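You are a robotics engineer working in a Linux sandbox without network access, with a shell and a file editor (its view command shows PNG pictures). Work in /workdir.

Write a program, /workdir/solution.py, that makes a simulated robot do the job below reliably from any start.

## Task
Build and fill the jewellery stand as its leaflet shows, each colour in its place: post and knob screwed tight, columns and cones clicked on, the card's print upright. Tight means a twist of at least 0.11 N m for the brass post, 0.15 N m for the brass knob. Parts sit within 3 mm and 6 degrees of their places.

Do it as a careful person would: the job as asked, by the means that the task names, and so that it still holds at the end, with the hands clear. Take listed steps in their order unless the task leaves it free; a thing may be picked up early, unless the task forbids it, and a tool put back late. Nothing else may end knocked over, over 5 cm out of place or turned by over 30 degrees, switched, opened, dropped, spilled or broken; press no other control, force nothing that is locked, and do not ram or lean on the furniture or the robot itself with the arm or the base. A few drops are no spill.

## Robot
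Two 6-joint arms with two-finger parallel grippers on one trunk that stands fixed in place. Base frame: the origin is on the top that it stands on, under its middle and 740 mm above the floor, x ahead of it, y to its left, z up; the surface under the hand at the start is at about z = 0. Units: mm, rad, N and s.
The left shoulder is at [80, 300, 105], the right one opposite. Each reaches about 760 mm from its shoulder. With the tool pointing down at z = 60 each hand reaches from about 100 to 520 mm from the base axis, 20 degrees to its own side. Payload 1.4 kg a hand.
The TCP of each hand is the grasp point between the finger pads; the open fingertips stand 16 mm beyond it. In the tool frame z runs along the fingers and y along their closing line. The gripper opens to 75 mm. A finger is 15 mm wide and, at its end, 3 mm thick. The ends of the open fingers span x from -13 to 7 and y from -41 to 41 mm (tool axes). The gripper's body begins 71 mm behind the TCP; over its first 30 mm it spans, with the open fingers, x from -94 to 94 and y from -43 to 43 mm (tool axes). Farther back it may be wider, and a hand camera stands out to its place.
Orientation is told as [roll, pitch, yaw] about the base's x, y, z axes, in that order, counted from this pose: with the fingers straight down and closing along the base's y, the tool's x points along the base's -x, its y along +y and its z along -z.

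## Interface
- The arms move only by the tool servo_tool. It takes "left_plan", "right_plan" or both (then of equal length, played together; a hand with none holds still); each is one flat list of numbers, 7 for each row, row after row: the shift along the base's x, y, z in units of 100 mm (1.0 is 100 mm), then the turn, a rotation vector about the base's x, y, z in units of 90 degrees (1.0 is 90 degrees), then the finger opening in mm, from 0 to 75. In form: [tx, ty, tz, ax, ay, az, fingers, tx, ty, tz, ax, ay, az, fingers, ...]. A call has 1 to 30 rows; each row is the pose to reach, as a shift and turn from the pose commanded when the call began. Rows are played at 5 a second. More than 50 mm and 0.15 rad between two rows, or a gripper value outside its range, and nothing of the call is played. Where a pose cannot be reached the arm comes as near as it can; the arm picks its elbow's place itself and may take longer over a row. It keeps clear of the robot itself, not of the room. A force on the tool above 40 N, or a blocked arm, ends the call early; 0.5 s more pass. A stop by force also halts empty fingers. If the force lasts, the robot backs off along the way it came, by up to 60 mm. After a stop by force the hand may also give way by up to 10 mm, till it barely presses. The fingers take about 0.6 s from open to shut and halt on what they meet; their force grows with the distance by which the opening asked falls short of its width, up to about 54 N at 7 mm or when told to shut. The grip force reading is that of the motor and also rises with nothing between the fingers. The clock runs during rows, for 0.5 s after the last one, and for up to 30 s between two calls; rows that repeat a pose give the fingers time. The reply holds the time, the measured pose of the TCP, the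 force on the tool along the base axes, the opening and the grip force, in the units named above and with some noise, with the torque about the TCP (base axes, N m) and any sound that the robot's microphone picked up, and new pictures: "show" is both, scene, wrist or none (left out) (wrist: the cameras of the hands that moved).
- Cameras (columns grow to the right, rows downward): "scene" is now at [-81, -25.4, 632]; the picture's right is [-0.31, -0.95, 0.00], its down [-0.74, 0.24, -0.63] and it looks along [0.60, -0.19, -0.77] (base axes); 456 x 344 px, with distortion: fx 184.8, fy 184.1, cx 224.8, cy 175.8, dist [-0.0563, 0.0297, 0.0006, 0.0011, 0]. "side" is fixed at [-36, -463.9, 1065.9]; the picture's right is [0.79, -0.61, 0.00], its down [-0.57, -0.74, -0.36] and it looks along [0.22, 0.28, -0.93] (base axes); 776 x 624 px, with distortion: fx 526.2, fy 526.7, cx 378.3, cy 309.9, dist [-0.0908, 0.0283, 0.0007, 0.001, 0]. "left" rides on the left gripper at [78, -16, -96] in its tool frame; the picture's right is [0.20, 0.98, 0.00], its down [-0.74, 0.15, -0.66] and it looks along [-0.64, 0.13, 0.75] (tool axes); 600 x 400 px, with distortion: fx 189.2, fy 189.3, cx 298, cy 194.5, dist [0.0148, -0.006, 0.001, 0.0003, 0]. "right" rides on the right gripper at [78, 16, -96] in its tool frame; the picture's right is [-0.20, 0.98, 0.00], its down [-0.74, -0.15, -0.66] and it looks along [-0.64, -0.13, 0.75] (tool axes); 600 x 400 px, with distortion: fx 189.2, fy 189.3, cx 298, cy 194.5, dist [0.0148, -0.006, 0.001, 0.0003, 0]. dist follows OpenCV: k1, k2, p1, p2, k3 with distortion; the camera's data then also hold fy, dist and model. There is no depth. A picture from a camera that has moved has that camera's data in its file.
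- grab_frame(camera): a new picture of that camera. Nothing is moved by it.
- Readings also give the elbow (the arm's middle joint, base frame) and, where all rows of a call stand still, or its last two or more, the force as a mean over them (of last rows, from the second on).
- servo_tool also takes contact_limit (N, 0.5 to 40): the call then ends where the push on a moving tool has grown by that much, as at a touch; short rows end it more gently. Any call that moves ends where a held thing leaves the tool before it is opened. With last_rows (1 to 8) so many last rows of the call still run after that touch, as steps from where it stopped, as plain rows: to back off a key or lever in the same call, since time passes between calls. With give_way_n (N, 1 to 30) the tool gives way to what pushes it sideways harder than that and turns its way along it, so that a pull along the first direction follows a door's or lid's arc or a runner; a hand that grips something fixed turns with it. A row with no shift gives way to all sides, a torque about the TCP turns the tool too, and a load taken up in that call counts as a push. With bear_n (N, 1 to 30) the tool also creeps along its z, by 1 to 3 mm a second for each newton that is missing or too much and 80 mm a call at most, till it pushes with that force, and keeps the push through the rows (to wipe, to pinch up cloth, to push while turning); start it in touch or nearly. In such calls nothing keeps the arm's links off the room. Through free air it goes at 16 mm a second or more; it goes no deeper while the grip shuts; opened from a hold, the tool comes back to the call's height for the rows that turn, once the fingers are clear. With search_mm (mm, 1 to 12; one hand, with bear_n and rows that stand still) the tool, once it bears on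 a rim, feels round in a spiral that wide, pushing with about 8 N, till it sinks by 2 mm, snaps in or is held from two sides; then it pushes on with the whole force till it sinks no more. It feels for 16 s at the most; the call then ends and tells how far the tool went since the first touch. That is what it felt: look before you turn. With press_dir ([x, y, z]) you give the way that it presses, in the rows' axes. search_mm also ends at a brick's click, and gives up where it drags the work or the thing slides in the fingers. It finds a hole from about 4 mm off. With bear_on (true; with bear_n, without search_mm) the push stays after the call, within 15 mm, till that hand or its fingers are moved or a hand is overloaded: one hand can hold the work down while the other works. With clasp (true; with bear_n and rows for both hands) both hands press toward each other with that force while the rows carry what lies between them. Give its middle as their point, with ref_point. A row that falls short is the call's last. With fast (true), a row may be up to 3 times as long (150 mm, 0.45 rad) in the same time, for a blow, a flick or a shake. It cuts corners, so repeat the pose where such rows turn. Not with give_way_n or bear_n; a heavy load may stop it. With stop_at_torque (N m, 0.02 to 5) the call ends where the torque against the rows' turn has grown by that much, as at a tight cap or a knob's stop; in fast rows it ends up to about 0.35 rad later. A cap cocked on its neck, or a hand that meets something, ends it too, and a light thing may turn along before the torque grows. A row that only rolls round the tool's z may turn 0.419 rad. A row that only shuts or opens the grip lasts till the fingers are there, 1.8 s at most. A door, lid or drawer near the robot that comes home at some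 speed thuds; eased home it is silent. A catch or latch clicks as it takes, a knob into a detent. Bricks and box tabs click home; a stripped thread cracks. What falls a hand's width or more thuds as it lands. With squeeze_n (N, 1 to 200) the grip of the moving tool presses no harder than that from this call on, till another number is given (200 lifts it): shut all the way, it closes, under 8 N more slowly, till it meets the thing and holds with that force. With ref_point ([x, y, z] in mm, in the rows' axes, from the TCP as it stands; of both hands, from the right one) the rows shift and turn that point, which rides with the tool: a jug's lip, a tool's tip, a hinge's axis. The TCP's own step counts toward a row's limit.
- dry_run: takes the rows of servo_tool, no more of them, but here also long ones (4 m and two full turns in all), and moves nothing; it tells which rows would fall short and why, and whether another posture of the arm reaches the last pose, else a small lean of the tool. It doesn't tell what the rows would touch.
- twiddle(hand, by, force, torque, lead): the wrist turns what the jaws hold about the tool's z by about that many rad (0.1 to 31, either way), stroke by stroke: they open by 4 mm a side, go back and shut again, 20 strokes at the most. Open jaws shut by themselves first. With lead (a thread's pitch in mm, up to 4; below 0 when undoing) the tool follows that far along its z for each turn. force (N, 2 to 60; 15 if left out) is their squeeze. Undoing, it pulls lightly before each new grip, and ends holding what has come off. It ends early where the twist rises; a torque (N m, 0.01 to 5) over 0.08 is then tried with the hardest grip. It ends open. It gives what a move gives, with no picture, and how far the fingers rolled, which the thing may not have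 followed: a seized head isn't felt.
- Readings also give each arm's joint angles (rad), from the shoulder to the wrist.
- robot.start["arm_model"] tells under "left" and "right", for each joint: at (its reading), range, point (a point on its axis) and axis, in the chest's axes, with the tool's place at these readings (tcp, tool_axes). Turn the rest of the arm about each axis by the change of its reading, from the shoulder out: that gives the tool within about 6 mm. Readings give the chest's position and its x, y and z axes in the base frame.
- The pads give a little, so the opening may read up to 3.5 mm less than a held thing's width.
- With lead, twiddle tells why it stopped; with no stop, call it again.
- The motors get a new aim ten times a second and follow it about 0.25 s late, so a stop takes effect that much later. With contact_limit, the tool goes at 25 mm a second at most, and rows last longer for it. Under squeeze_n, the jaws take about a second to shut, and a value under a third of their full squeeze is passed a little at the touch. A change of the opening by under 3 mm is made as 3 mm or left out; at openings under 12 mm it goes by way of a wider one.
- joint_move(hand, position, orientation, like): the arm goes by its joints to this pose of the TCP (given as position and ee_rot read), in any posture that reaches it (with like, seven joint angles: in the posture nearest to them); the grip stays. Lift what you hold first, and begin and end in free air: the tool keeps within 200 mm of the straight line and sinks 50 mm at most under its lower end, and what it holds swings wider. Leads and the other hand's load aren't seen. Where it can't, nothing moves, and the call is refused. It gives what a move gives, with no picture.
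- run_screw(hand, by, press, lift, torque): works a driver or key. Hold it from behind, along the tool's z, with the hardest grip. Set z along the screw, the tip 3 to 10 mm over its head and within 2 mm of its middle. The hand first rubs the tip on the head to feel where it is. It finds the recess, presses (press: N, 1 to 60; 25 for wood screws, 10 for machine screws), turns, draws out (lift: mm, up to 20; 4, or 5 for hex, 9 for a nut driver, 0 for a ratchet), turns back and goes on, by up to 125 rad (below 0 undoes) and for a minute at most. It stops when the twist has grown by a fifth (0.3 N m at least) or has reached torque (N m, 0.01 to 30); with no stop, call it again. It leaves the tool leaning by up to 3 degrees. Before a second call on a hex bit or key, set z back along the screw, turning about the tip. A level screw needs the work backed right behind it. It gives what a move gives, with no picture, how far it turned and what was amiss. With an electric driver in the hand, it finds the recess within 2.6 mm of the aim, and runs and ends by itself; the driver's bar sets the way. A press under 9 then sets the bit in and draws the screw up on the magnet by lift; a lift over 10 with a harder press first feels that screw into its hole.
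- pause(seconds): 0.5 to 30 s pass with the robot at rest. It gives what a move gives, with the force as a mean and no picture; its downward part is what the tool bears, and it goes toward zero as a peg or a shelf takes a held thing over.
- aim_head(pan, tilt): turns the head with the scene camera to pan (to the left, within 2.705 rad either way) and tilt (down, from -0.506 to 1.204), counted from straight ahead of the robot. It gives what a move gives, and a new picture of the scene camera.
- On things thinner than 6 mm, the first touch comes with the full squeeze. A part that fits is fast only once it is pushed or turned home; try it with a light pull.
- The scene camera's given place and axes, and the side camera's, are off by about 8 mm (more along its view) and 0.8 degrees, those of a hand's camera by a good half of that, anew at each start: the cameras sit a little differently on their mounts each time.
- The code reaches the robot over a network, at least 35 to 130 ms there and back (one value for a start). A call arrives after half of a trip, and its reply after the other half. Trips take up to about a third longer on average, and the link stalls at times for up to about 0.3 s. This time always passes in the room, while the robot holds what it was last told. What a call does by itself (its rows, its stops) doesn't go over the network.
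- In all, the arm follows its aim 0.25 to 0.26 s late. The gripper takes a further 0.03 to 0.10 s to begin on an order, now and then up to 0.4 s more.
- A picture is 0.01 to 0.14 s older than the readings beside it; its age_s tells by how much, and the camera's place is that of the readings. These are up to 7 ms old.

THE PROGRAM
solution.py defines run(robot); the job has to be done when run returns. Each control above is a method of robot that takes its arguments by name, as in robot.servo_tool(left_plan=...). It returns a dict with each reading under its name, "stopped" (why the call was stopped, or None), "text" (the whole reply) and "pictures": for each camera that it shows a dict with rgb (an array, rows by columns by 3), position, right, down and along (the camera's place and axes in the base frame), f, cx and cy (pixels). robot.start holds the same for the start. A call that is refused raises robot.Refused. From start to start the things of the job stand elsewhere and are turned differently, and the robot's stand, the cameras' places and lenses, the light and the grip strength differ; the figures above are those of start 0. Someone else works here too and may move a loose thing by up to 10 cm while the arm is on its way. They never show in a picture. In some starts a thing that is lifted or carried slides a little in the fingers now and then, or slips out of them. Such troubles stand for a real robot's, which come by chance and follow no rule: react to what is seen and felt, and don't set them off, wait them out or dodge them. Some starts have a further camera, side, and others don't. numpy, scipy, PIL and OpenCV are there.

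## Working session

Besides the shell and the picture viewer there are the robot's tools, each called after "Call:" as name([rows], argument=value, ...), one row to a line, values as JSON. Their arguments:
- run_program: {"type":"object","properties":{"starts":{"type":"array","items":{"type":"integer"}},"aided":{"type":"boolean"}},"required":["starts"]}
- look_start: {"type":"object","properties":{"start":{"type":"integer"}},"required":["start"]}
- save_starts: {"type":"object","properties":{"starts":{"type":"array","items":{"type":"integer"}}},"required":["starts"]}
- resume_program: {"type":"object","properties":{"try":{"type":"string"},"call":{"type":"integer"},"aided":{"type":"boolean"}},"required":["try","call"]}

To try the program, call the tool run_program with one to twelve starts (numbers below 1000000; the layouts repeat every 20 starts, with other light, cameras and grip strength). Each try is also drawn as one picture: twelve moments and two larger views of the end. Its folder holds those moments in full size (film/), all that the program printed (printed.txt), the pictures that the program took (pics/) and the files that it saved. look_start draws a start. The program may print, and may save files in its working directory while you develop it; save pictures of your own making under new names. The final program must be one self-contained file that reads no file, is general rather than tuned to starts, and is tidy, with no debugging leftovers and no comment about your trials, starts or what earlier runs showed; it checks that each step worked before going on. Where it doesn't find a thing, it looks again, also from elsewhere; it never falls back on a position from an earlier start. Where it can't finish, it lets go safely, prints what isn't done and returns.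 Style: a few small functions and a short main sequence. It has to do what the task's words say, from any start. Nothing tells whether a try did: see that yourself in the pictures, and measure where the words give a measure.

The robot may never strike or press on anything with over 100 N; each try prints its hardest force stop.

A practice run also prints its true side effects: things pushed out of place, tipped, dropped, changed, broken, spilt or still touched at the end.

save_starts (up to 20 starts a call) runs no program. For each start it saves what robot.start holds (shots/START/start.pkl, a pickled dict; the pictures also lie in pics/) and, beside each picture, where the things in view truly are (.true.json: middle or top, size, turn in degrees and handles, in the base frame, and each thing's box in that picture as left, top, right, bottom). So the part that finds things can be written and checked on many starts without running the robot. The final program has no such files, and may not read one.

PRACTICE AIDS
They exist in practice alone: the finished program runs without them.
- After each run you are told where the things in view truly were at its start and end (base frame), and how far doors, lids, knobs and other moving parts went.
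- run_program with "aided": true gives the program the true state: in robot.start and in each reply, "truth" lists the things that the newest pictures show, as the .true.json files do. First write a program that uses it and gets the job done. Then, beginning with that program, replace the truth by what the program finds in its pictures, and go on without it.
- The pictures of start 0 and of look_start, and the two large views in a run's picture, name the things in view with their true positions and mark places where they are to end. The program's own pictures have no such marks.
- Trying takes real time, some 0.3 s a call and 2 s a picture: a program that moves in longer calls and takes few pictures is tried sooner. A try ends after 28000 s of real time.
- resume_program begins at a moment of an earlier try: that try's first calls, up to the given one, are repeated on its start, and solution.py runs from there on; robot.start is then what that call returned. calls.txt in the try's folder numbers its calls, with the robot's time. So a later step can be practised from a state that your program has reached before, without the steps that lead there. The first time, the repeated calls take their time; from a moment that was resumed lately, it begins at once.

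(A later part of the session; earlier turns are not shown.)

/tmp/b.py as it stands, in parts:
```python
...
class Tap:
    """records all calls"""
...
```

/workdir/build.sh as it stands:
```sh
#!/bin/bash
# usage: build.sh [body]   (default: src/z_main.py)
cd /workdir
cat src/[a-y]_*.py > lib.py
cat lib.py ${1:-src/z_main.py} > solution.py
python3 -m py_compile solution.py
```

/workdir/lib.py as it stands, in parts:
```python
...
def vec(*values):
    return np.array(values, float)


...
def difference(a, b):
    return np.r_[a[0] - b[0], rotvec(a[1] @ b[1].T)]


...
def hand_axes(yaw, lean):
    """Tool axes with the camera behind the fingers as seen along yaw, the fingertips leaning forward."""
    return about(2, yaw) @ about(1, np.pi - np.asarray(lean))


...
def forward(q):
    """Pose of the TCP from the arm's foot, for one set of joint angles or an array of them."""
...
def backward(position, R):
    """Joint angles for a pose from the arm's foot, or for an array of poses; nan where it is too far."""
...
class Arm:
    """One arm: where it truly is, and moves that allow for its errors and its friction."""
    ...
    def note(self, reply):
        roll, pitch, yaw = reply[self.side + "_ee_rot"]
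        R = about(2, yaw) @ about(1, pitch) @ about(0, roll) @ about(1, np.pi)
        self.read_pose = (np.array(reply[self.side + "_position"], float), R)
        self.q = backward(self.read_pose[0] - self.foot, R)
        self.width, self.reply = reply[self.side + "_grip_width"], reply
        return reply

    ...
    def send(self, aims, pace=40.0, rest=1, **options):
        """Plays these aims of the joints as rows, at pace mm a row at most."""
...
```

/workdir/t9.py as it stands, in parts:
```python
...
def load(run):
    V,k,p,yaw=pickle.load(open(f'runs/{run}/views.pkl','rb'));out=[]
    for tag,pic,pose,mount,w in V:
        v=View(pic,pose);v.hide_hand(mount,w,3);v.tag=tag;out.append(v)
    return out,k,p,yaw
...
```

```bash
cd /workdir && cat devlog.py x2.py x2b.py calls.py replay.py mont.py t1.py; cat shots/0/pics/000_scene.true.json | head -60; ls runs/008*
```

```text
import pickle
np.set_printoptions(precision=1, suppress=True, linewidth=200)
class Tap:
    """records all calls"""
    def __init__(self, robot):
        self._r, self.log, self.start, self.Refused = robot, [], robot.start, robot.Refused
    def __getattr__(self, name):
        def call(**k):
            r = getattr(self._r, name)(**k)
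            self.log.append((name, k, r))
            return r
        return call
def truths(robot, reply=None):
    return (reply or robot.start).get("truth", [])
def say(*a):
    print(*a)
def brief(r):
    keep=[l for l in r['text'].split('\n') if not l.startswith(('left_','right_','chest','head','time'))]
    s='right'
    return 't%.0f F%s M%s w%.1f f%.0f | %s | %s'%(r['time'],r[s+'_force'],r[s+'_moment'],r[s+'_grip_width'],r[s+'_grip_force'],r['stopped'],' '.join(keep)[:600])
SC=np.array([1,1,1,1e3,1e3,1e3])
def locate(c,view,things,doubt,wide=False):
    pose=things[0].pose;pieces=[t.carried(inverse(pose)) for t in things];others=[t for t in c.things() if t not in things]
    f=Fit(view,pieces,pose,doubt,others,start=seek(view,pieces,pose,doubt) if wide else None)
    for t,p in zip(things,pieces): t.pose=compose(f.pose,p.pose)
    say('  locate',things[0].name,f.open,f.matched,f.change*SC);return f
def settle(a,pose,tip,tol=.8):
    for i in range(4):
        e=apply(a.pose,tip)-apply(pose,tip)
        if np.hypot(*e[:2])<tol and abs(e[2])<1.5 or i==3: break
        a.slide(pose)
    say('  settled',i,e)
def inhand(c,a,view,keep=False):
    tool=compose(view.pose,inverse(a.mount));T=np.kron(np.eye(2),tool[1]);d=T@spread(3,1,3,.02,.08,.02)@T.T
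    w=a.held.carried(tool);f=Fit(view,[w.at((np.zeros(3),EYE))],w.pose,d,[])
    say('  inhand',f.open,f.matched,T.T@f.change*SC,'+-',np.sqrt(np.diag(T.T@f.doubt@T))*SC)
def pick(c,a,things,leans,rise,yaws=None):
    t=things[0];g=GRIPS[t.shape];others=c.things(t)
    yaws=np.radians(np.arange(0,360,15)) if yaws is None else yaws
    pose,cost=min([best_stance(a,[g.tool(t.pose[0],y,lean) for y in yaws],rise,g.opening,others) for lean in leans],key=lambda x:x[1]+3*abs(heading(x[0][1])[1]-leans[0]));yaw,lean=heading(pose[1])
    say('pick',t.name,'yaw %.2f lean %.2f cost %.1f'%(yaw,lean,cost));a.opening=g.opening
    c.travel(a,lifted(pose,rise),show='wrist');v=a.view();y0=yaw_of(t.pose[1])
    locate(c,v,things,spread(8,8,1,.004,.004,.03),True)
    if t.shape is CARD: yaw+=yaw_of(t.pose[1])-y0
    pose=g.tool(t.pose[0],yaw,lean)
    a.slide(lifted(pose,rise-8),pace=15)
    a.slide(pose,pace=12,show='wrist');locate(c,a.view(),things,spread(2,2,.7,.004,.004,.01))
    pose=g.tool(t.pose[0],yaw,lean);settle(a,pose,np.zeros(3),1.5)
    a.opening=0;r=a.send([a.aim],rest=4,show='wrist');say('  shut',brief(r))
    v=a.view();locate(c,v,[t],spread(2,2,.5,.004,.004,.01))
    a.held=t.carried(inverse(a.pose));c.loose.remove(t);say('  held',a.held.pose[0]);inhand(c,a,v)
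    r=a.slide(lifted(a.pose,rise),pace=12,show='wrist');say('  up',brief(r));inhand(c,a,a.view())
def tool_for(a,foot,yaw):
    """tool pose that puts the held part upright at foot, tool heading yaw"""
    up=a.held.pose[1][:,2];R=hand_axes(yaw,np.arctan2(-up[0],-up[2]));n=R@up
    R=rot(np.cross(n,UP))@R
    return foot-R@a.held.pose[0],R
def hover(c,a,place,peg,rise,yaws=None):
    foot=apply(c.gauge.base,place);others=[t for t in c.things() if t.shape is not SLAB and np.hypot(*(t.pose[0]-foot)[:2])>5]
    yaws=np.radians(np.arange(0,360,15)) if yaws is None else yaws
    pose,cost=best_stance(a,[tool_for(a,foot,y) for y in yaws],rise,GRIPS[a.held.shape].opening,others);yaw=heading(pose[1])[0]
    say('put',a.held.name,'yaw %.2f cost %.1f'%(yaw,cost))
    c.travel(a,lifted(pose,rise),show='wrist')
    for h in(peg+3,None):
        v=a.view();b=c.gauge.measure(v,c.built,[a.held.carried(a.pose)]);f=c.gauge.last;say('  base',f.open,f.matched,f.change*SC);inhand(c,a,v)
        pose=tool_for(a,apply(b,place),yaw)
        if h: a.slide(lifted(pose,h),pace=8,show='wrist')
    settle(a,lifted(pose,peg+2),a.held.pose[0]);return pose
def off(a,pose): return apply(a.pose,a.held.pose[0])-apply(pose,a.held.pose[0])
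def setup(robot):
    robot=Tap(robot); c=Cell(robot); a=c.right; b=c.gauge.base[0]
    a.follow([raised(a,a.pose,220)])
    c.calibrate(a,b,[(0,.3,300),(-.9,.15,250),(-1.4,.35,230),(0,0,230),(1.4,.35,230),(.8,.15,250)])
    N={}
    for t in truths(robot):
        p=vec(*t['centre'])*[1,1,0];n=t['name']
        if n=='price card':
            R=about(2,np.radians(t['yaw']));B=(p+R@vec(0,35,0),R)
            for x in(Thing('board',BOARD,'brass',(0,0,0)),Thing('post',POST,'brass',(0,31,8)),Thing('card',CARD,'light',(0,-35,8))): c.loose.append(x.carried(B))
        elif 'column' in n: c.loose.append(Thing('column',COLUMN,'black',p))
        elif 'cone' in n: c.loose.append(Thing('cone',CONE,'black',p))
        elif 'dish' in n: c.loose.append(Thing('dish',DISH,'mint',p))
        elif 'bangle' in n: c.loose.append(Thing(n,BANGLE,{'white':'light'}.get(n.split()[0],n.split()[0]),p))
        elif 'ring' in n: c.loose.append(Thing(n,RING,{'gold':'brass'}.get(n.split()[0],n.split()[0]),p))
    c.travel(a,viewpoint(a,vec(230,-470,0),c.things()),show='wrist');v=a.view();k=Thing('knob',KNOB,'brass',(0,0,0))
    fs=[Fit(v,[k],p,spread(4,4,1,.004,.004,1e-4),c.things()) for p in scan(v,k,vec(120,-580),vec(360,-380))]
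    c.loose.append(k.at(max(fs,key=lambda f:f.matched.sum()).pose));say('knob',c.loose[-1].pose[0])
    return robot,c,a
def get(c,*names): return [next(t for t in c.loose if t.name==n) for n in names]
def release(a,g,rise):
    a.opening=g;a.send([a.aim],rest=2);r=a.slide(lifted(a.pose,rise),pace=10,show='wrist');return r
def screw(c,a,t,torque):
    g=GRIPS[t.shape]
    pose,cost=best_stance(a,[g.tool(t.pose[0],y,0) for y in np.radians(np.arange(0,360,15))],20,g.opening,c.things(t));yaw=heading(pose[1])[0]
    say('screw yaw %.2f cost %.1f'%(yaw,cost));c.travel(a,lifted(pose,20),show='wrist');locate(c,a.view(),[t],spread(2,2,3,.01,.01,.001))
    pose=g.tool(t.pose[0],yaw,0);a.slide(pose,pace=8);settle(a,pose,np.zeros(3))
    for i in range(3):
        r=a.note(a.robot.twiddle(hand='right',by=20,lead=1.0,torque=torque));say('twiddle',difference(a.pose,pose)*SC,brief(r));a.forget_aim()
        a.robot.grab_frame(camera='right')
        if 'twist' in r['text']: break
    release(a,g.opening,20);locate(c,a.view(),[t],spread(2,2,3,.02,.02,.001));say('z',t.pose[0][2])
def run(robot):
    robot,c,a=setup(robot)
    try:
        pick(c,a,get(c,'post','board','card'),np.arange(0,.7,.1),35)
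        pose=hover(c,a,POST_PLACE,10.4,25)
        r=a.send([a.aim],bear_n=8,search_mm=5,press_dir=[0,0,-1],show='wrist');say('search',off(a,pose),brief(r));a.forget_aim();inhand(c,a,a.view())
        t=a.held.carried(a.pose);a.held=None;release(a,50,20)
        locate(c,a.view(),[t],spread(2,2,3,.02,.02,.001));say('z',t.pose[0][2]);c.loose.append(t)
        screw(c,a,t,.2)
    finally: pickle.dump(robot.log,open('log.pkl','wb'))
import pickle,sys,glob
L=pickle.load(open(glob.glob(f'runs/{sys.argv[1]}*/log.pkl')[0],'rb'))
a,b=int(sys.argv[2]),int(sys.argv[3])
for i,(n,k,r) in list(enumerate(L,1))[a-1:b]:
    s='left' if 'left_plan' in k or k.get('hand')=='left' else 'right'
    if s+'_position' not in r: print(i,n);continue
    p=k.get(s+'_plan',[]);o={x:y for x,y in k.items() if 'plan' not in x}
    print(i,n[:5],s[0],len(p)//7,[round(x*100) for x in p[-7:-4]],o,'t',r['time'],r[s+'_position'],'F',r[s+'_force'],'w',r[s+'_grip_width'],r['stopped'] or '',[l[-110:] for l in r['text'].split('\n') if not l.startswith(('left_','right_','chest','head','time')) and 'allow a turn' not in l] or '')
from t1 import *
import glob,sys
def replay(run,side='right'):
    d=glob.glob(f'runs/{run}*')[0];L=pickle.load(open(d+'/log.pkl','rb'));n=int(d.split('start')[1])
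    r=start(n);a=Arm(r,side);cmd=forward(a.q);out=[]
    for i,(name,k,x) in enumerate(L,1):
        if side+'_plan' in k:
            row=np.array(k[side+'_plan'][-7:]);cmd=nudged(cmd,np.r_[row[:3]*100,row[3:6]*np.pi/2]);q0=a.q;a.note(x)
            out.append((i,q0,a.q,backward(*cmd),x))
    return out
if __name__=='__main__':
    np.set_printoptions(precision=0)
    for i,q0,q,aim,x in replay(sys.argv[1])[:int(sys.argv[2])]: print(i,'r%.0f'%np.hypot(*forward(q)[0][:2]),'moved',np.clip((q-q0)*1e3,-99,99),'lag',(aim-q)*1e3,x['right_force'])
import sys,cv2,numpy as np
def mont(ims,out,cols=3,scale=1.0,labels=None):
    ims=[cv2.resize(i,None,fx=scale,fy=scale,interpolation=cv2.INTER_CUBIC if scale>1 else cv2.INTER_AREA) for i in ims]
    h=max(i.shape[0] for i in ims);w=max(i.shape[1] for i in ims)
    rows=(len(ims)+cols-1)//cols
    g=np.zeros((rows*h,cols*w,3),np.uint8)
    for k,i in enumerate(ims):
        i=i.copy()
        if labels: cv2.putText(i,str(labels[k]),(3,14),0,0.5,(0,255,255),1)
        g[k//cols*h:k//cols*h+i.shape[0],k%cols*w:k%cols*w+i.shape[1]]=i
    cv2.imwrite(out,g)
if __name__=='__main__':
    d,cols,scale=sys.argv[1],int(sys.argv[2]),float(sys.argv[3])
    import glob
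    fs=[glob.glob(f'runs/{d}*/pics/{n}*.png')[0] for n in sys.argv[4:]]
    mont([cv2.imread(f) for f in fs],'v/m.png',cols,scale,sys.argv[4:])
from lib import *
import pickle,json,time
from mont import mont
np.set_printoptions(precision=2,suppress=True,linewidth=200)
def draw(view,things,z=2,im=None,col=(0,0,255)):
    if im is None: im=cv2.resize(view.picture['rgb'][:,:,::-1],None,fx=z,fy=z,interpolation=cv2.INTER_CUBIC)
    for t in things:
        for a in view.project(t.outline(view.pose[0],2)[0]):
            if abs(a).max()<2000: cv2.circle(im,tuple(np.round((a+.5)*z-.5).astype(int)),0 if z<4 else 1,col,-1)
    return im
def truth(n):
    T={}
    for c in('scene','side','left','right'):
        try:
            for t in json.load(open(f'shots/{n}/pics/000_{c}.true.json'))['things']: T[(t['name'],tuple(t['centre']))]=t
        except FileNotFoundError: pass
    return list(T.values())
class R: pass
def start(n):
    r=R();r.start=pickle.load(open(f'shots/{n}/start.pkl','rb'));return r
if __name__=='__main__':
  for n in range(0,20,4):
    r=start(n)
    for h in('left','right'):
        a=Arm(r,h);print(n,h,a.q-np.array(r.start[h+'_joint angles'])[[0,1,3,4,5,6]],difference(a.pose,a.read_pose),a.mount[0],rotvec(a.mount[1])*1000)
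{"time_s": 0.0, "things": [{"name": "marble base", "centre": [284.0, -228.0, 19.0], "size": [300.0, 170.0, 38.0], "yaw": -83.0, "tilt": 0, "foot_top_z": [0.0, 38.0], "box": [202, 167, 286, 226]}, {"name": "red bangle", "centre": [440.0, -31.0, 8.0], "size": [70.0, 70.0, 16.0], "yaw": -179.0, "tilt": 0, "foot_top_z": [0.0, 16.0], "box": [180, 170, 196, 183]}, {"name": "yellow bangle", "centre": [246.0, -14.0, 8.0], "size": [70.0, 70.0, 16.0], "yaw": 174.0, "tilt": 0, "foot_top_z": [0.0, 16.0], "box": [184, 207, 204, 225]}, {"name": "green bangle", "centre": [348.0, 115.0, 8.0], "size": [70.0, 70.0, 16.0], "yaw": -167.0, "tilt": 0, "foot_top_z": [0.0, 16.0], "box": [147, 195, 165, 211]}, {"name": "blue bangle", "centre": [155.0, 117.0, 8.0], "size": [70.0, 70.0, 16.0], "yaw": 171.0, "tilt": 0, "foot_top_z": [0.0, 16.0], "box": [150, 240, 172, 262]}, {"name": "white bangle", "centre": [536.0, 25.0, 8.0], "size": [70.0, 70.0, 16.0], "yaw": 177.0, "tilt": 0, "foot_top_z": [0.0, 16.0], "box": [165, 158, 180, 171]}, {"name": "purple bangle", "centre": [351.0, 21.0, 8.0], "size": [70.0, 70.0, 16.0], "yaw": 177.0, "tilt": 0, "foot_top_z": [0.0, 16.0], "box": [171, 188, 189, 204]}, {"name": "gold ring", "centre": [272.0, 124.0, 5.0], "size": [24.0, 23.0, 10.0], "yaw": 162.0, "tilt": 0, "foot_top_z": [0.0, 10.0], "box": [153, 217, 160, 224]}, {"name": "pink ring", "centre": [446.0, 106.0, 5.0], "size": [24.0, 23.0, 10.0], "yaw": 150.0, "tilt": 0, "foot_top_z": [0.0, 10.0], "box": [154, 181, 159, 187]}, {"name": "teal ring", "centre": [152.0, 208.0, 5.0], "size": [24.0, 23.0, 10.0], "yaw": -168.0, "tilt": 0, "foot_top_z": [0.0, 10.0], "box": [129, 256, 138, 265]}, {"name": "trinket dish", "centre": [305.0, -525.0, 8.0], "size": [72.0, 72.0, 16.0], "yaw": -170.0, "tilt": 0, "foot_top_z":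 [0.0, 17.0], "box": [295, 165, 313, 179]}, {"name": "price card", "centre": [164.0, -647.0, 31.0], "size": [60.0, 3.0, 45.0], "yaw": -117.0, "tilt": 0, "foot_top_z": [8.0, 53.0], "box": [347, 184, 361, 190]}, {"name": "bangle column", "centre": [446.0, -439.0, 41.0], "size": [50.0, 50.0, 82.0], "yaw": -54.0, "tilt": 0, "foot_top_z": [0.0, 82.0], "box": [266, 141, 280, 160]}, {"name": "bangle column", "centre": [391.0, -604.0, 41.0], "size": [50.0, 50.0, 82.0], "yaw": -88.0, "tilt": 0, "foot_top_z": [0.0, 82.0], "box": [302, 141, 318, 160]}, {"name": "ring cone", "centre": [155.0, -427.0, 22.0], "size": [28.0, 27.0, 44.0], "yaw": -103.0, "tilt": 0, "foot_top_z": [0.0, 44.0]}, {"name": "ring cone", "centre": [311.0, -429.0, 22.0], "size": [28.0, 27.0, 44.0], "yaw": -114.0, "tilt": 0, "foot_top_z": [0.0, 44.0], "box": [280, 171, 288, 180]}]}calls.txt
film
film.png
log.pkl
pics
printed.txt
solution.py
```

View /workdir/start0/pics/000_side.png

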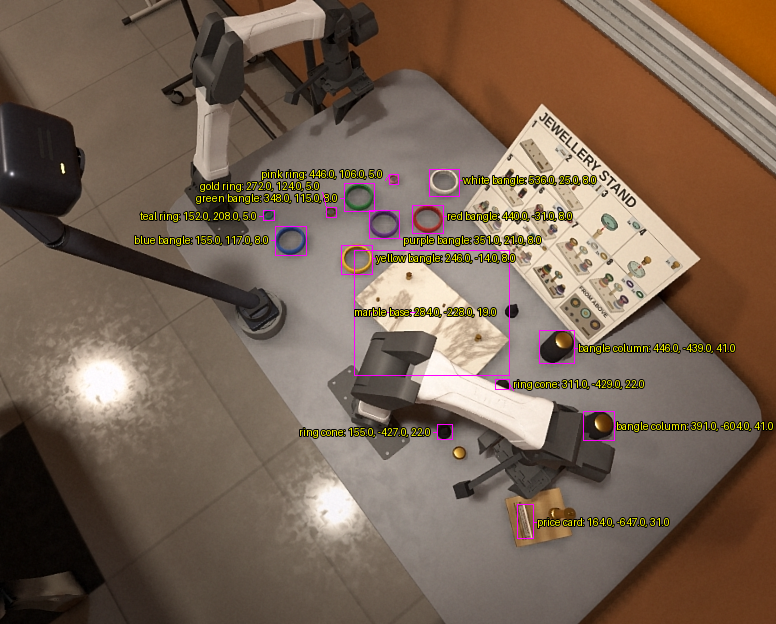

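```bash
cd /workdir && cat > x3.py <<'EOF'
def run(robot):
    robot=Tap(robot); a=Arm(robot,'right'); D=[]
    def go(aim,n=1,rest=0,tag=''):
        rows=[a.aim+(aim-a.aim)*k/n for k in range(1,n+1)]+[aim]*rest
        steps=[difference(forward(x),forward(a.aim)) for x in rows]
        plan=[float(x) for s in steps for x in (*s[:3]/100,*s[3:]/(np.pi/2),75)]
        r=a.note(robot.servo_tool(right_plan=plan));a.aim=aim
        D.append((tag,aim.copy(),a.q.copy(),r['right_force'],r['right_moment'],r['right_joint angles']))
        if r['stopped'] or 'out of reach' in r['text']: print(tag,r['text'][-300:])
    try:
        for name,(r_,z,lean) in dict(mid=(280,120,0.1),far=(500,120,.6),near=(190,120,0)).items():
            yaw=-1.1
            q0=backward(vec(r_*np.cos(yaw),r_*np.sin(yaw),z),hand_axes(yaw+.4,lean));print(name,q0*1000)
            a.send([q0],rest=2)
            s=vec(1,1,-1,1,1,1)
            for k in list(range(1,16))+list(range(14,-16,-1)): go(q0+s*.003*k,tag=name+' stair')
            for sign in(1,-1):
              for n,rest in((1,0),(1,2),(3,2),(6,2)):
                for rep in range(2):
                    go(q0-sign*s*.05,1,1,name+' back');go(q0,n,rest,name+' app %d %d %d'%(sign,n,rest))
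        # does a joint_move of no length set the command?
        r=robot.joint_move(hand='right',position=a.reply['right_position'],orientation=a.reply['right_ee_rot'],like=a.reply['right_joint angles']);q=a.q.copy();a.note(r)
        print('joint_move',(a.q-q)*1e3,r['time'],r['text'][-300:]);a.aim=q
        for sign in(1,-1):
            go(q0-sign*s*.05,1,1,'jm back');go(q0,3,2,'jm app %d'%sign)
    finally: pickle.dump(D,open('D.pkl','wb'))
EOF
cat devlog.py x3.py > /tmp/b.py; ./build.sh /tmp/b.py
```

```text
(no output)
```

Call:
run_program(starts=[7,2], aided=true)

```text
start 7: the program ran to its end; ended at 250 s after 239 calls; force stops 0; side effects: none; picture: runs/009_start7/film.png
truly, at the start (base frame, mm): marble base middle [317.0, -242.0, 19.0], turned -92.0 degrees; red bangle middle [446.0, -14.0, 8.0], turned 178.0 degrees; yellow bangle middle [118.0, -36.0, 8.0], turned 175.0 degrees; green bangle middle [352.0, 95.0, 8.0], turned 177.0 degrees; blue bangle middle [179.0, 84.0, 8.0], turned -169.0 degrees; white bangle middle [448.0, 121.0, 8.0], turned 171.0 degrees; purple bangle middle [311.0, -27.0, 8.0], turned 174.0 degrees; gold ring middle [298.0, 172.0, 5.0], turned 174.0 degrees; pink ring middle [397.0, 232.0, 5.0], turned 152.0 degrees; teal ring middle [140.0, 184.0, 5.0], turned -149.0 degrees; trinket dish middle [346.0, -504.0, 8.0], turned -178.0 degrees; price card middle [355.0, -627.0, 31.0], turned -117.0 degrees; bangle column middle [445.0, -444.0, 41.0], turned -77.0 degrees; bangle column middle [572.0, -454.0, 41.0], turned -101.0 degrees; ring cone middle [221.0, -446.0, 22.0], turned -53.0 degrees; ring cone middle [195.0, -349.0, 22.0], turned -98.0 degrees
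truly, at the end (base frame, mm): marble base middle [317.0, -242.0, 19.0], turned -92.0 degrees; red bangle middle [446.0, -14.0, 8.0], turned 178.0 degrees; yellow bangle middle [118.0, -36.0, 8.0], turned 175.0 degrees; green bangle middle [352.0, 95.0, 8.0], turned 177.0 degrees; blue bangle middle [179.0, 84.0, 8.0], turned -169.0 degrees; white bangle middle [448.0, 121.0, 8.0], turned 171.0 degrees; purple bangle middle [311.0, -27.0, 8.0], turned 174.0 degrees; gold ring middle [298.0, 172.0, 5.0], turned 174.0 degrees; pink ring middle [397.0, 232.0, 5.0], turned 152.0 degrees; teal ring middle [140.0, 184.0, 5.0], turned -149.0 degrees; trinket dish middle [346.0, -504.0, 8.0], turned -178.0 degrees; price card middle [355.0, -627.0, 31.0], turned -117.0 degrees; bangle column middle [445.0, -444.0, 41.0], turned -77.0 degrees; bangle column middle [572.0, -454.0, 41.0], turned -101.0 degrees; ring cone middle [221.0, -446.0, 22.0], turned -53.0 degrees; ring cone middle [195.0, -349.0, 22.0], turned -98.0 degrees
mid [-1065.3    99.1  1728.8  1220.3   -35.7  -363.6]
far [-1150.1   545.3  1208.9   835.3  -248.2  -379.4]
near [-1025.8  -156.   1989.1  1308.4    -0.   -325.8]
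joint_move [ 0.3  1.2 -0.7  1.3  0.6  0.3] 245.0 0.01, 0.03, 0.02]
right_grip_width: 74.9
right_grip_force: 0.1
right_joint angles: [-1.016, -0.133, 0.0, 1.972, 1.321, 1.581, -0.312]
right_elbow: [51.9, -286.9, 367.2]
chest position: [-0.2, -0.1, 104.9]
chest axes: [[1.0, 0.0, 0.0], [0.0, 1.0, 0.0], [0.0, 0.0, 1.0]]
head pan, tilt: [-0.272, 1.012]

start 2: the program ran to its end; ended at 246 s after 239 calls; force stops 0; side effects: none; picture: runs/009_start2/film.png
truly, at the start (base frame, mm): marble base middle [328.0, -236.0, 19.0], turned -73.0 degrees; red bangle middle [496.0, 6.0, 8.0], turned 174.0 degrees; yellow bangle middle [207.0, 5.0, 8.0], turned -163.0 degrees; green bangle middle [359.0, 114.0, 8.0], turned -180.0 degrees; blue bangle middle [212.0, 112.0, 8.0], turned 175.0 degrees; white bangle middle [463.0, 116.0, 8.0], turned -159.0 degrees; purple bangle middle [318.0, 5.0, 8.0], turned -166.0 degrees; gold ring middle [297.0, 196.0, 5.0], turned -169.0 degrees; pink ring middle [390.0, 234.0, 5.0], turned -171.0 degrees; teal ring middle [210.0, 230.0, 5.0], turned 180.0 degrees; trinket dish middle [349.0, -510.0, 8.0], turned -162.0 degrees; price card middle [182.0, -661.0, 31.0], turned -53.0 degrees; bangle column middle [438.0, -447.0, 41.0], turned -86.0 degrees; bangle column middle [446.0, -546.0, 41.0], turned -116.0 degrees; ring cone middle [218.0, -448.0, 22.0], turned -101.0 degrees; ring cone middle [305.0, -435.0, 22.0], turned -90.0 degrees
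truly, at the end (base frame, mm): marble base middle [328.0, -236.0, 19.0], turned -73.0 degrees; red bangle middle [496.0, 6.0, 8.0], turned 174.0 degrees; yellow bangle middle [207.0, 5.0, 8.0], turned -163.0 degrees; green bangle middle [359.0, 114.0, 8.0], turned -180.0 degrees; blue bangle middle [212.0, 112.0, 8.0], turned 175.0 degrees; white bangle middle [463.0, 116.0, 8.0], turned -159.0 degrees; purple bangle middle [318.0, 5.0, 8.0], turned -166.0 degrees; gold ring middle [297.0, 196.0, 5.0], turned -169.0 degrees; pink ring middle [390.0, 234.0, 5.0], turned -171.0 degrees; teal ring middle [210.0, 230.0, 5.0], turned 180.0 degrees; trinket dish middle [349.0, -510.0, 8.0], turned -162.0 degrees; price card middle [182.0, -661.0, 31.0], turned -53.0 degrees; bangle column middle [438.0, -447.0, 41.0], turned -86.0 degrees; bangle column middle [446.0, -546.0, 41.0], turned -116.0 degrees; ring cone middle [218.0, -448.0, 22.0], turned -101.0 degrees; ring cone middle [305.0, -435.0, 22.0], turned -90.0 degrees
mid [-1065.3    99.1  1728.8  1220.3   -35.7  -363.6]
far [-1150.1   545.3  1208.9   835.3  -248.2  -379.4]
near [-1025.8  -156.   1989.1  1308.4    -0.   -325.8]
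joint_move [ 1.   0.1  0.1  0.7  0.3 -1. ] 241.0  [-0.01, 0.01, 0.0]
right_grip_width: 75.0
right_grip_force: 0.0
right_joint angles: [-1.021, -0.14, 0.0, 1.976, 1.316, 1.585, -0.318]
right_elbow: [50.8, -286.2, 366.1]
chest position: [0.0, -0.1, 105.0]
chest axes: [[1.0, 0.0, 0.0], [0.0, 1.0, 0.0], [0.0, 0.0, 1.0]]
head pan, tilt: [-0.321, 0.939]
```

```bash
cd /workdir && cat > an2.py <<'EOF'
from t1 import *
import matplotlib; matplotlib.use('Agg')
import matplotlib.pyplot as plt
np.set_printoptions(precision=0)
fig,ax=plt.subplots(3,6,figsize=(18,9))
for n in (7,2):
    D=pickle.load(open(f'runs/009_start{n}/D.pkl','rb'))
    for i,name in enumerate(('mid','far','near')):
        S=[d for d in D if d[0]==name+' stair'];A=np.array([d[1] for d in S]);Q=np.array([d[2] for d in S]);q0=A[29]
        for j in range(6): ax[i,j].plot((A[:,j]-q0[j])*1e3,(Q[:,j]-q0[j])*1e3,'.-');ax[i,j].plot([-45,45],[-45,45],'k:')
    for d in D:
        if 'app' in d[0] and (n==7 or 'jm' in d[0] or 'far' in d[0]): print(n,d[0],(d[1]-d[2])*1e3,d[3])
plt.tight_layout();plt.savefig('v/m.png',dpi=70)
EOF
python3 an2.py
```

```text
Traceback (most recent call last):
  File "/workdir/an2.py", line 2, in <module>
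    import matplotlib; matplotlib.use('Agg')
    ^^^^^^^^^^^^^^^^^
ModuleNotFoundError: No module named 'matplotlib'
```

View /workdir/v/m.png

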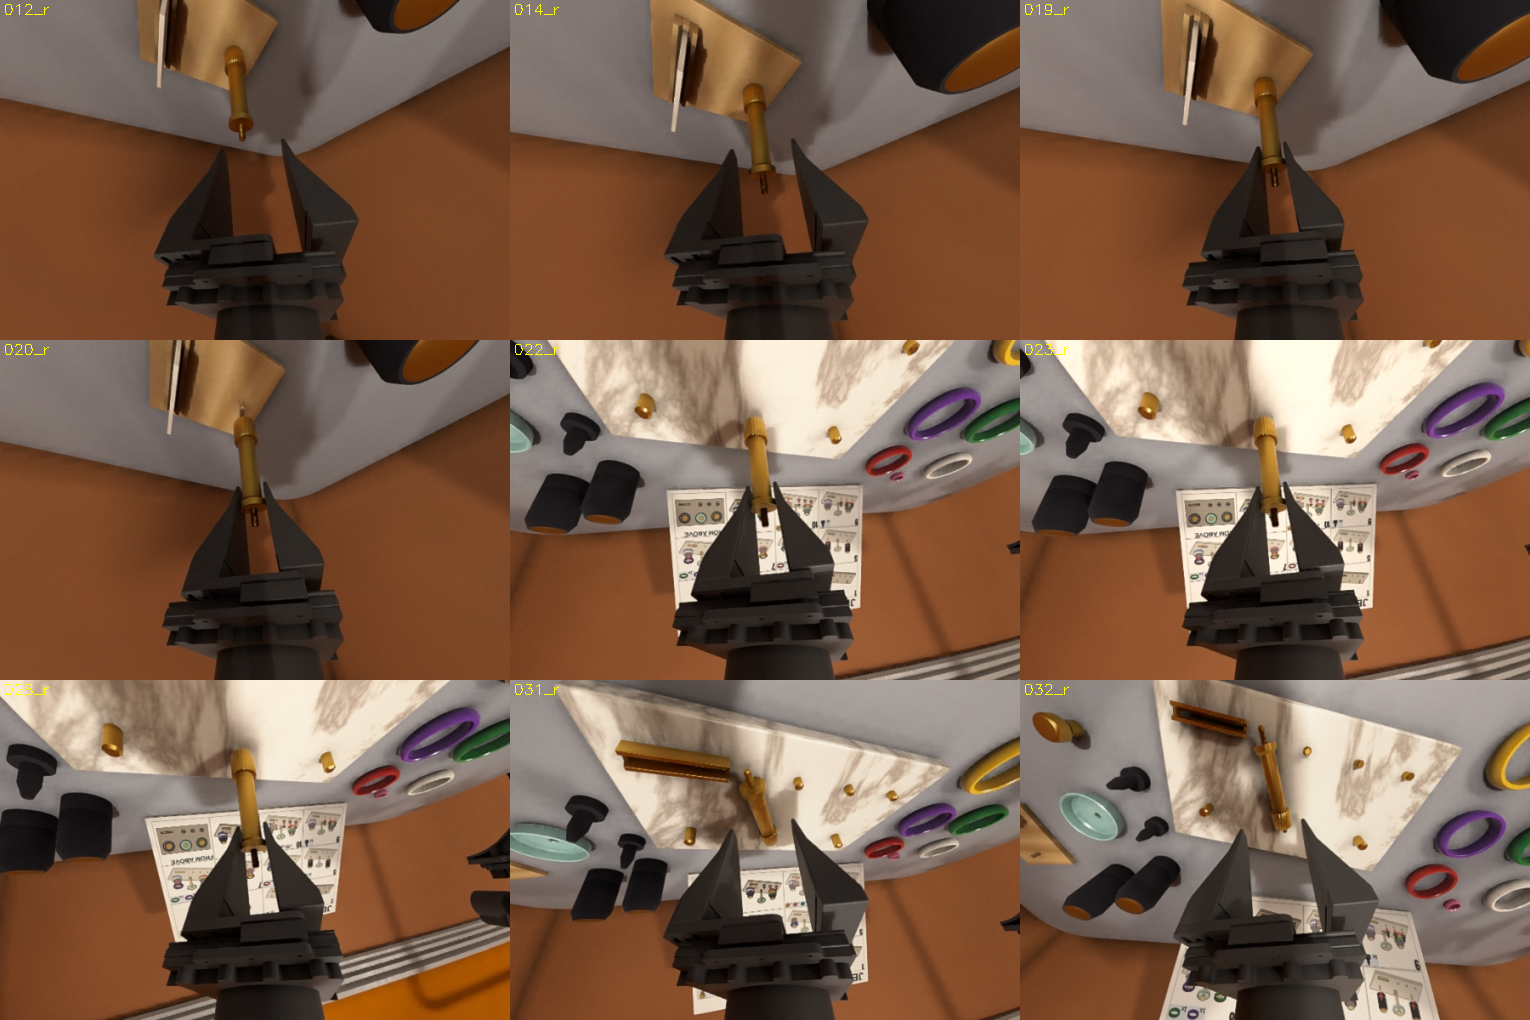

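```bash
cd /workdir && cat > an2.py <<'EOF'
from t1 import *
np.set_printoptions(precision=0)
for n in (7,2):
    D=pickle.load(open(f'runs/009_start{n}/D.pkl','rb'))
    for i,name in enumerate(('mid','far','near')):
        S=[d for d in D if d[0]==name+' stair'];A=np.array([d[1] for d in S]);Q=np.array([d[2] for d in S])
        if n==7 or name=='far':
          for j in range(6): print(n,name,j+1,' '.join('%d'%round(x) for x in (A[:,j]-Q[:,j])*1e3))
    for d in D:
        if 'app' in d[0] and (n==7 and 'near' not in d[0] or 'jm' in d[0]): print(n,d[0],(d[1]-d[2])*1e3,d[3])
EOF
python3 an2.py
```

```text
7 mid 1 -2 0 3 2 6 8 10 10 8 11 11 10 6 9 12 7 4 2 0 -1 -3 -6 -6 -8 -7 -10 -3 -6 -4 -2 -5 -6 -9 -7 -6 -6 -6 -6 -8 -6 -6 -7 -10 -4 -8
7 mid 2 18 13 16 14 18 20 16 15 17 13 15 16 18 21 16 11 9 6 4 2 -1 -4 -8 -10 -13 -15 -17 -21 -20 -18 -21 -23 -26 -24 -23 -24 -25 -25 -24 -22 -24 -17 -20 -22 -26
7 mid 3 -19 -15 -17 -17 -18 -19 -18 -14 -19 -18 -20 -20 -22 -24 -16 -13 -11 -8 -5 -2 1 4 7 5 10 10 8 12 10 9 12 15 18 18 19 15 19 19 21 18 20 16 17 19 22
7 mid 4 -8 -6 -4 -1 3 7 8 9 12 14 15 14 13 13 9 6 5 2 -1 -4 -7 -10 -12 -6 -9 -10 -11 -14 -13 -11 -13 -13 -16 -16 -18 -14 -17 -18 -18 -17 -19 -15 -14 -15 -18
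7 mid 5 -9 -6 -3 -2 3 4 7 10 10 11 12 13 13 15 14 10 8 3 0 0 -3 -6 -6 -10 -10 -11 -6 -8 -8 -6 -8 -8 -11 -11 -7 -8 -8 -7 -7 -7 -9 -12 -16 -7 -11
7 mid 6 12 13 16 14 16 15 13 13 14 12 12 12 12 16 11 6 3 1 -2 -5 -7 -10 -5 -7 -8 -11 -9 -8 -10 -3 -5 -7 -11 -12 -6 -8 -8 -6 -4 -6 -7 -10 -12 -3 -7
7 far 1 -8 -5 -3 0 1 2 4 7 5 7 7 6 5 6 4 1 -2 -1 -2 -5 -9 -8 -10 -11 -8 -11 -8 -9 -12 -11 -11 -8 -9 -12 -7 -6 -9 -7 -9 -9 -8 -10 -9 -11 -10
7 far 2 42 30 32 21 24 27 22 26 26 28 17 20 22 24 22 21 17 13 12 8 6 4 -1 -4 -6 -8 -12 -15 -15 -18 -20 -22 -26 -29 -27 -30 -30 -29 -29 -33 -35 -28 -30 -31 -34
7 far 3 -53 -35 -40 -17 -17 -21 -21 -25 -25 -28 -8 -9 -11 -14 -17 -16 -12 -7 -6 -3 -1 2 7 10 12 15 19 21 16 16 17 9 13 16 6 8 8 14 12 19 20 18 19 20 21
7 far 4 4 4 9 10 11 16 15 20 21 24 9 9 12 15 15 13 9 4 4 1 -2 -5 -10 -13 -15 -18 -20 -21 -16 -17 -20 -15 -20 -21 -12 -10 -10 -17 -15 -22 -24 -18 -19 -22 -23
7 far 5 -12 -9 -6 -2 1 2 6 8 9 10 11 11 11 13 6 3 1 0 -2 -4 -10 -10 -9 -12 -7 -10 -9 -7 -12 -15 -16 -11 -12 -15 -12 -13 -16 -12 -12 -13 -11 -11 -13 -16 -14
7 far 6 -3 0 3 6 9 8 9 10 6 7 11 14 9 10 8 6 3 1 -1 -4 -8 -6 -6 -9 -9 -12 -10 -10 -11 -11 -11 -9 -8 -7 -7 -11 -13 -12 -14 -13 -9 -9 -9 -11 -9
7 near 1 10 12 9 9 12 8 8 8 10 9 6 8 6 6 4 4 2 -1 -2 -5 -3 -6 -9 -4 -6 -8 -5 -7 -8 -11 -13 -13 -9 -7 -8 -4 -8 -11 -13 -11 -5 -7 -9 -7 -9
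7 near 2 0 3 5 9 12 11 16 5 8 12 9 12 7 12 12 10 5 2 1 -2 -5 -8 -11 -13 -16 -17 -18 -20 -16 -19 -22 -12 -13 -15 -16 -13 -17 -6 -10 -12 -13 -17 -9 -10 -13
7 near 3 11 8 6 2 -1 -3 -7 -7 -10 -14 -16 -18 -14 -15 -14 -12 -8 -5 -3 0 3 6 9 11 14 15 17 19 18 19 22 15 16 17 15 13 14 8 10 11 13 16 12 15 13
7 near 4 2 5 4 5 8 9 12 8 10 11 10 12 11 10 9 6 2 -1 -2 -5 -7 -10 -13 -10 -11 -12 -12 -13 -14 -15 -18 -14 -15 -15 -16 -14 -14 -10 -11 -12 -14 -18 -14 -13 -13
7 near 5 11 13 8 8 11 8 9 13 11 11 11 12 9 9 8 4 2 -1 -3 -6 -8 -11 -14 -9 -11 -13 -9 -11 -5 -7 -10 -11 -12 -10 -12 -7 -10 -11 -11 -11 -11 -12 -13 -11 -10
7 near 6 8 12 13 11 14 14 14 15 13 9 6 9 10 10 9 6 4 1 -2 -5 -6 -8 -11 -9 -10 -11 -10 -12 -8 -10 -12 -13 -13 -10 -11 0 -4 -7 -11 -11 -8 -9 -13 -7 -7
7 mid app 1 1 0 [  2.  16. -19.  19.  15.  13.] [-2.0, 3.6, -2.5]
7 mid app 1 1 0 [  6.  15. -22.  22.  18.  18.] [-2.4, 4.1, -1.9]
7 mid app 1 1 2 [  6.  15. -18.  15.  13.  12.] [-2.8, 3.3, -2.5]
7 mid app 1 1 2 [  9.  14. -14.  12.  11.  13.] [-3.0, 3.1, -2.5]
7 mid app 1 3 2 [  8.  16. -18.  11.   9.  12.] [-2.7, 3.7, -2.2]
7 mid app 1 3 2 [  8.  14. -13.   8.  12.  17.] [-2.1, 3.3, -2.5]
7 mid app 1 6 2 [  6.  17. -23.  15.  10.   9.] [-3.3, 2.9, -1.6]
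7 mid app 1 6 2 [  9.  15. -19.  14.  10.  11.] [-3.3, 3.3, -1.8]
7 mid app -1 1 0 [ -6. -28.  22. -20. -14. -12.] [3.4, -3.5, 1.4]
7 mid app -1 1 0 [ -4. -27.  21. -21. -14. -12.] [3.4, -4.0, 2.1]
7 mid app -1 1 2 [ -5. -18.   7. -10.  -9.  -6.] [3.2, -3.5, 1.3]
7 mid app -1 1 2 [ -5. -18.   8. -11.  -9.  -6.] [3.0, -4.1, 2.0]
7 mid app -1 3 2 [-10. -15.   9.  -9.  -9. -12.] [3.0, -3.5, 2.5]
7 mid app -1 3 2 [ -6. -23.  16. -15.  -7. -11.] [2.3, -3.3, 2.2]
7 mid app -1 6 2 [ -8. -15.   7.  -8.  -8. -10.] [3.2, -2.5, 0.7]
7 mid app -1 6 2 [ -8. -21.  15. -13. -11.  -8.] [3.7, -2.6, 1.7]
7 far app 1 1 0 [  3.  13. -20.  17.  14.  17.] [-2.2, 6.5, -2.5]
7 far app 1 1 0 [ -0.  20. -20.  23.  17.  14.] [-1.9, 6.5, -1.5]
7 far app 1 1 2 [ -2.  21. -35.  30.   4.   7.] [-2.4, 4.5, -1.8]
7 far app 1 1 2 [  3.  20. -22.  20.  12.  10.] [-1.6, 5.5, -2.1]
7 far app 1 3 2 [  4.  20. -34.  28.   4.   7.] [-2.3, 4.1, -2.3]
7 far app 1 3 2 [  5.  23. -41.  31.   5.   5.] [-2.4, 5.3, -2.6]
7 far app 1 6 2 [  5.  20. -10.   8.   4.   6.] [-2.4, 7.0, -3.0]
7 far app 1 6 2 [ 6. 18. -9. 10.  6.  9.] [-3.7, 6.2, -2.3]
7 far app -1 1 0 [ -4. -24.  -0. -13. -20. -14.] [2.5, -7.4, 1.7]
7 far app -1 1 0 [ -3. -24.  12. -22. -15. -12.] [2.0, -5.7, 0.5]
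7 far app -1 1 2 [ -2. -18.  -4. -14. -10. -11.] [2.6, -6.6, 2.1]
7 far app -1 1 2 [ -3. -15. -11.  -5. -14. -11.] [3.6, -5.3, 2.6]
7 far app -1 3 2 [ -6. -15.   1. -13. -11. -13.] [2.3, -3.7, 0.0]
7 far app -1 3 2 [ -5. -16.  -4.  -8.  -7.  -7.] [4.0, -4.3, 1.8]
7 far app -1 6 2 [ -6. -16.  15. -22. -14.  -7.] [2.0, -4.5, 1.6]
7 far app -1 6 2 [ -6. -25.   3. -12.  -8.  -8.] [2.3, -5.4, 1.1]
7 jm app 1 [ 10.  12. -17.  11.   9.  15.] [-2.7, 2.4, -2.4]
7 jm app -1 [ -7. -14.  15. -15.  -8.  -8.] [2.3, -1.6, 1.6]
2 far 1 -9 -5 -3 -3 0 2 4 6 7 3 4 8 7 7 2 -1 -3 -3 -5 -8 -10 -10 -9 -7 -7 -8 -8 -10 -9 -6 -5 -4 -7 -10 -9 -7 -9 -8 -8 -6 -6 -9 -9 -12 -7
2 far 2 13 15 17 20 18 20 21 24 27 25 27 21 23 24 19 17 15 13 9 6 5 1 -3 -3 -9 -11 -13 -15 -19 -20 -24 -26 -29 -31 -32 -33 -35 -26 -31 -32 -30 -33 -29 -28 -28
2 far 3 -8 -9 -12 -14 -9 -13 -18 -20 -23 -26 -26 -14 -15 -18 -12 -10 -10 -7 -4 1 1 6 10 8 17 18 20 16 21 11 16 18 15 17 19 18 21 10 17 16 17 21 15 13 12
2 far 4 -14 -9 -6 -4 -4 0 7 9 12 16 16 9 9 14 12 7 6 3 -1 -5 -5 -9 -13 -12 -19 -16 -18 -16 -20 -15 -21 -21 -16 -16 -19 -18 -19 -10 -16 -15 -16 -19 -16 -14 -13
2 far 5 -16 -11 -8 -6 -3 -1 2 5 9 5 5 11 13 11 4 1 -3 -6 -8 -11 -13 -15 -16 -14 -15 -15 -16 -19 -19 -12 -12 -10 -14 -16 -19 -16 -18 -16 -17 -12 -12 -17 -20 -20 -13
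2 far 6 -8 -5 -2 1 3 6 9 12 10 9 9 10 10 11 9 7 2 0 -2 -4 -7 -10 -10 -13 -11 -13 -13 -14 -15 -11 -11 -11 -12 -14 -13 -14 -8 -9 -9 -12 -12 -15 -15 -11 -11
2 jm app 1 [  7.  10. -16.   8.  10.  11.] [-1.6, 2.3, -2.9]
2 jm app -1 [ -9. -14.  12.  -8. -16. -14.] [1.6, -2.7, 1.8]
```

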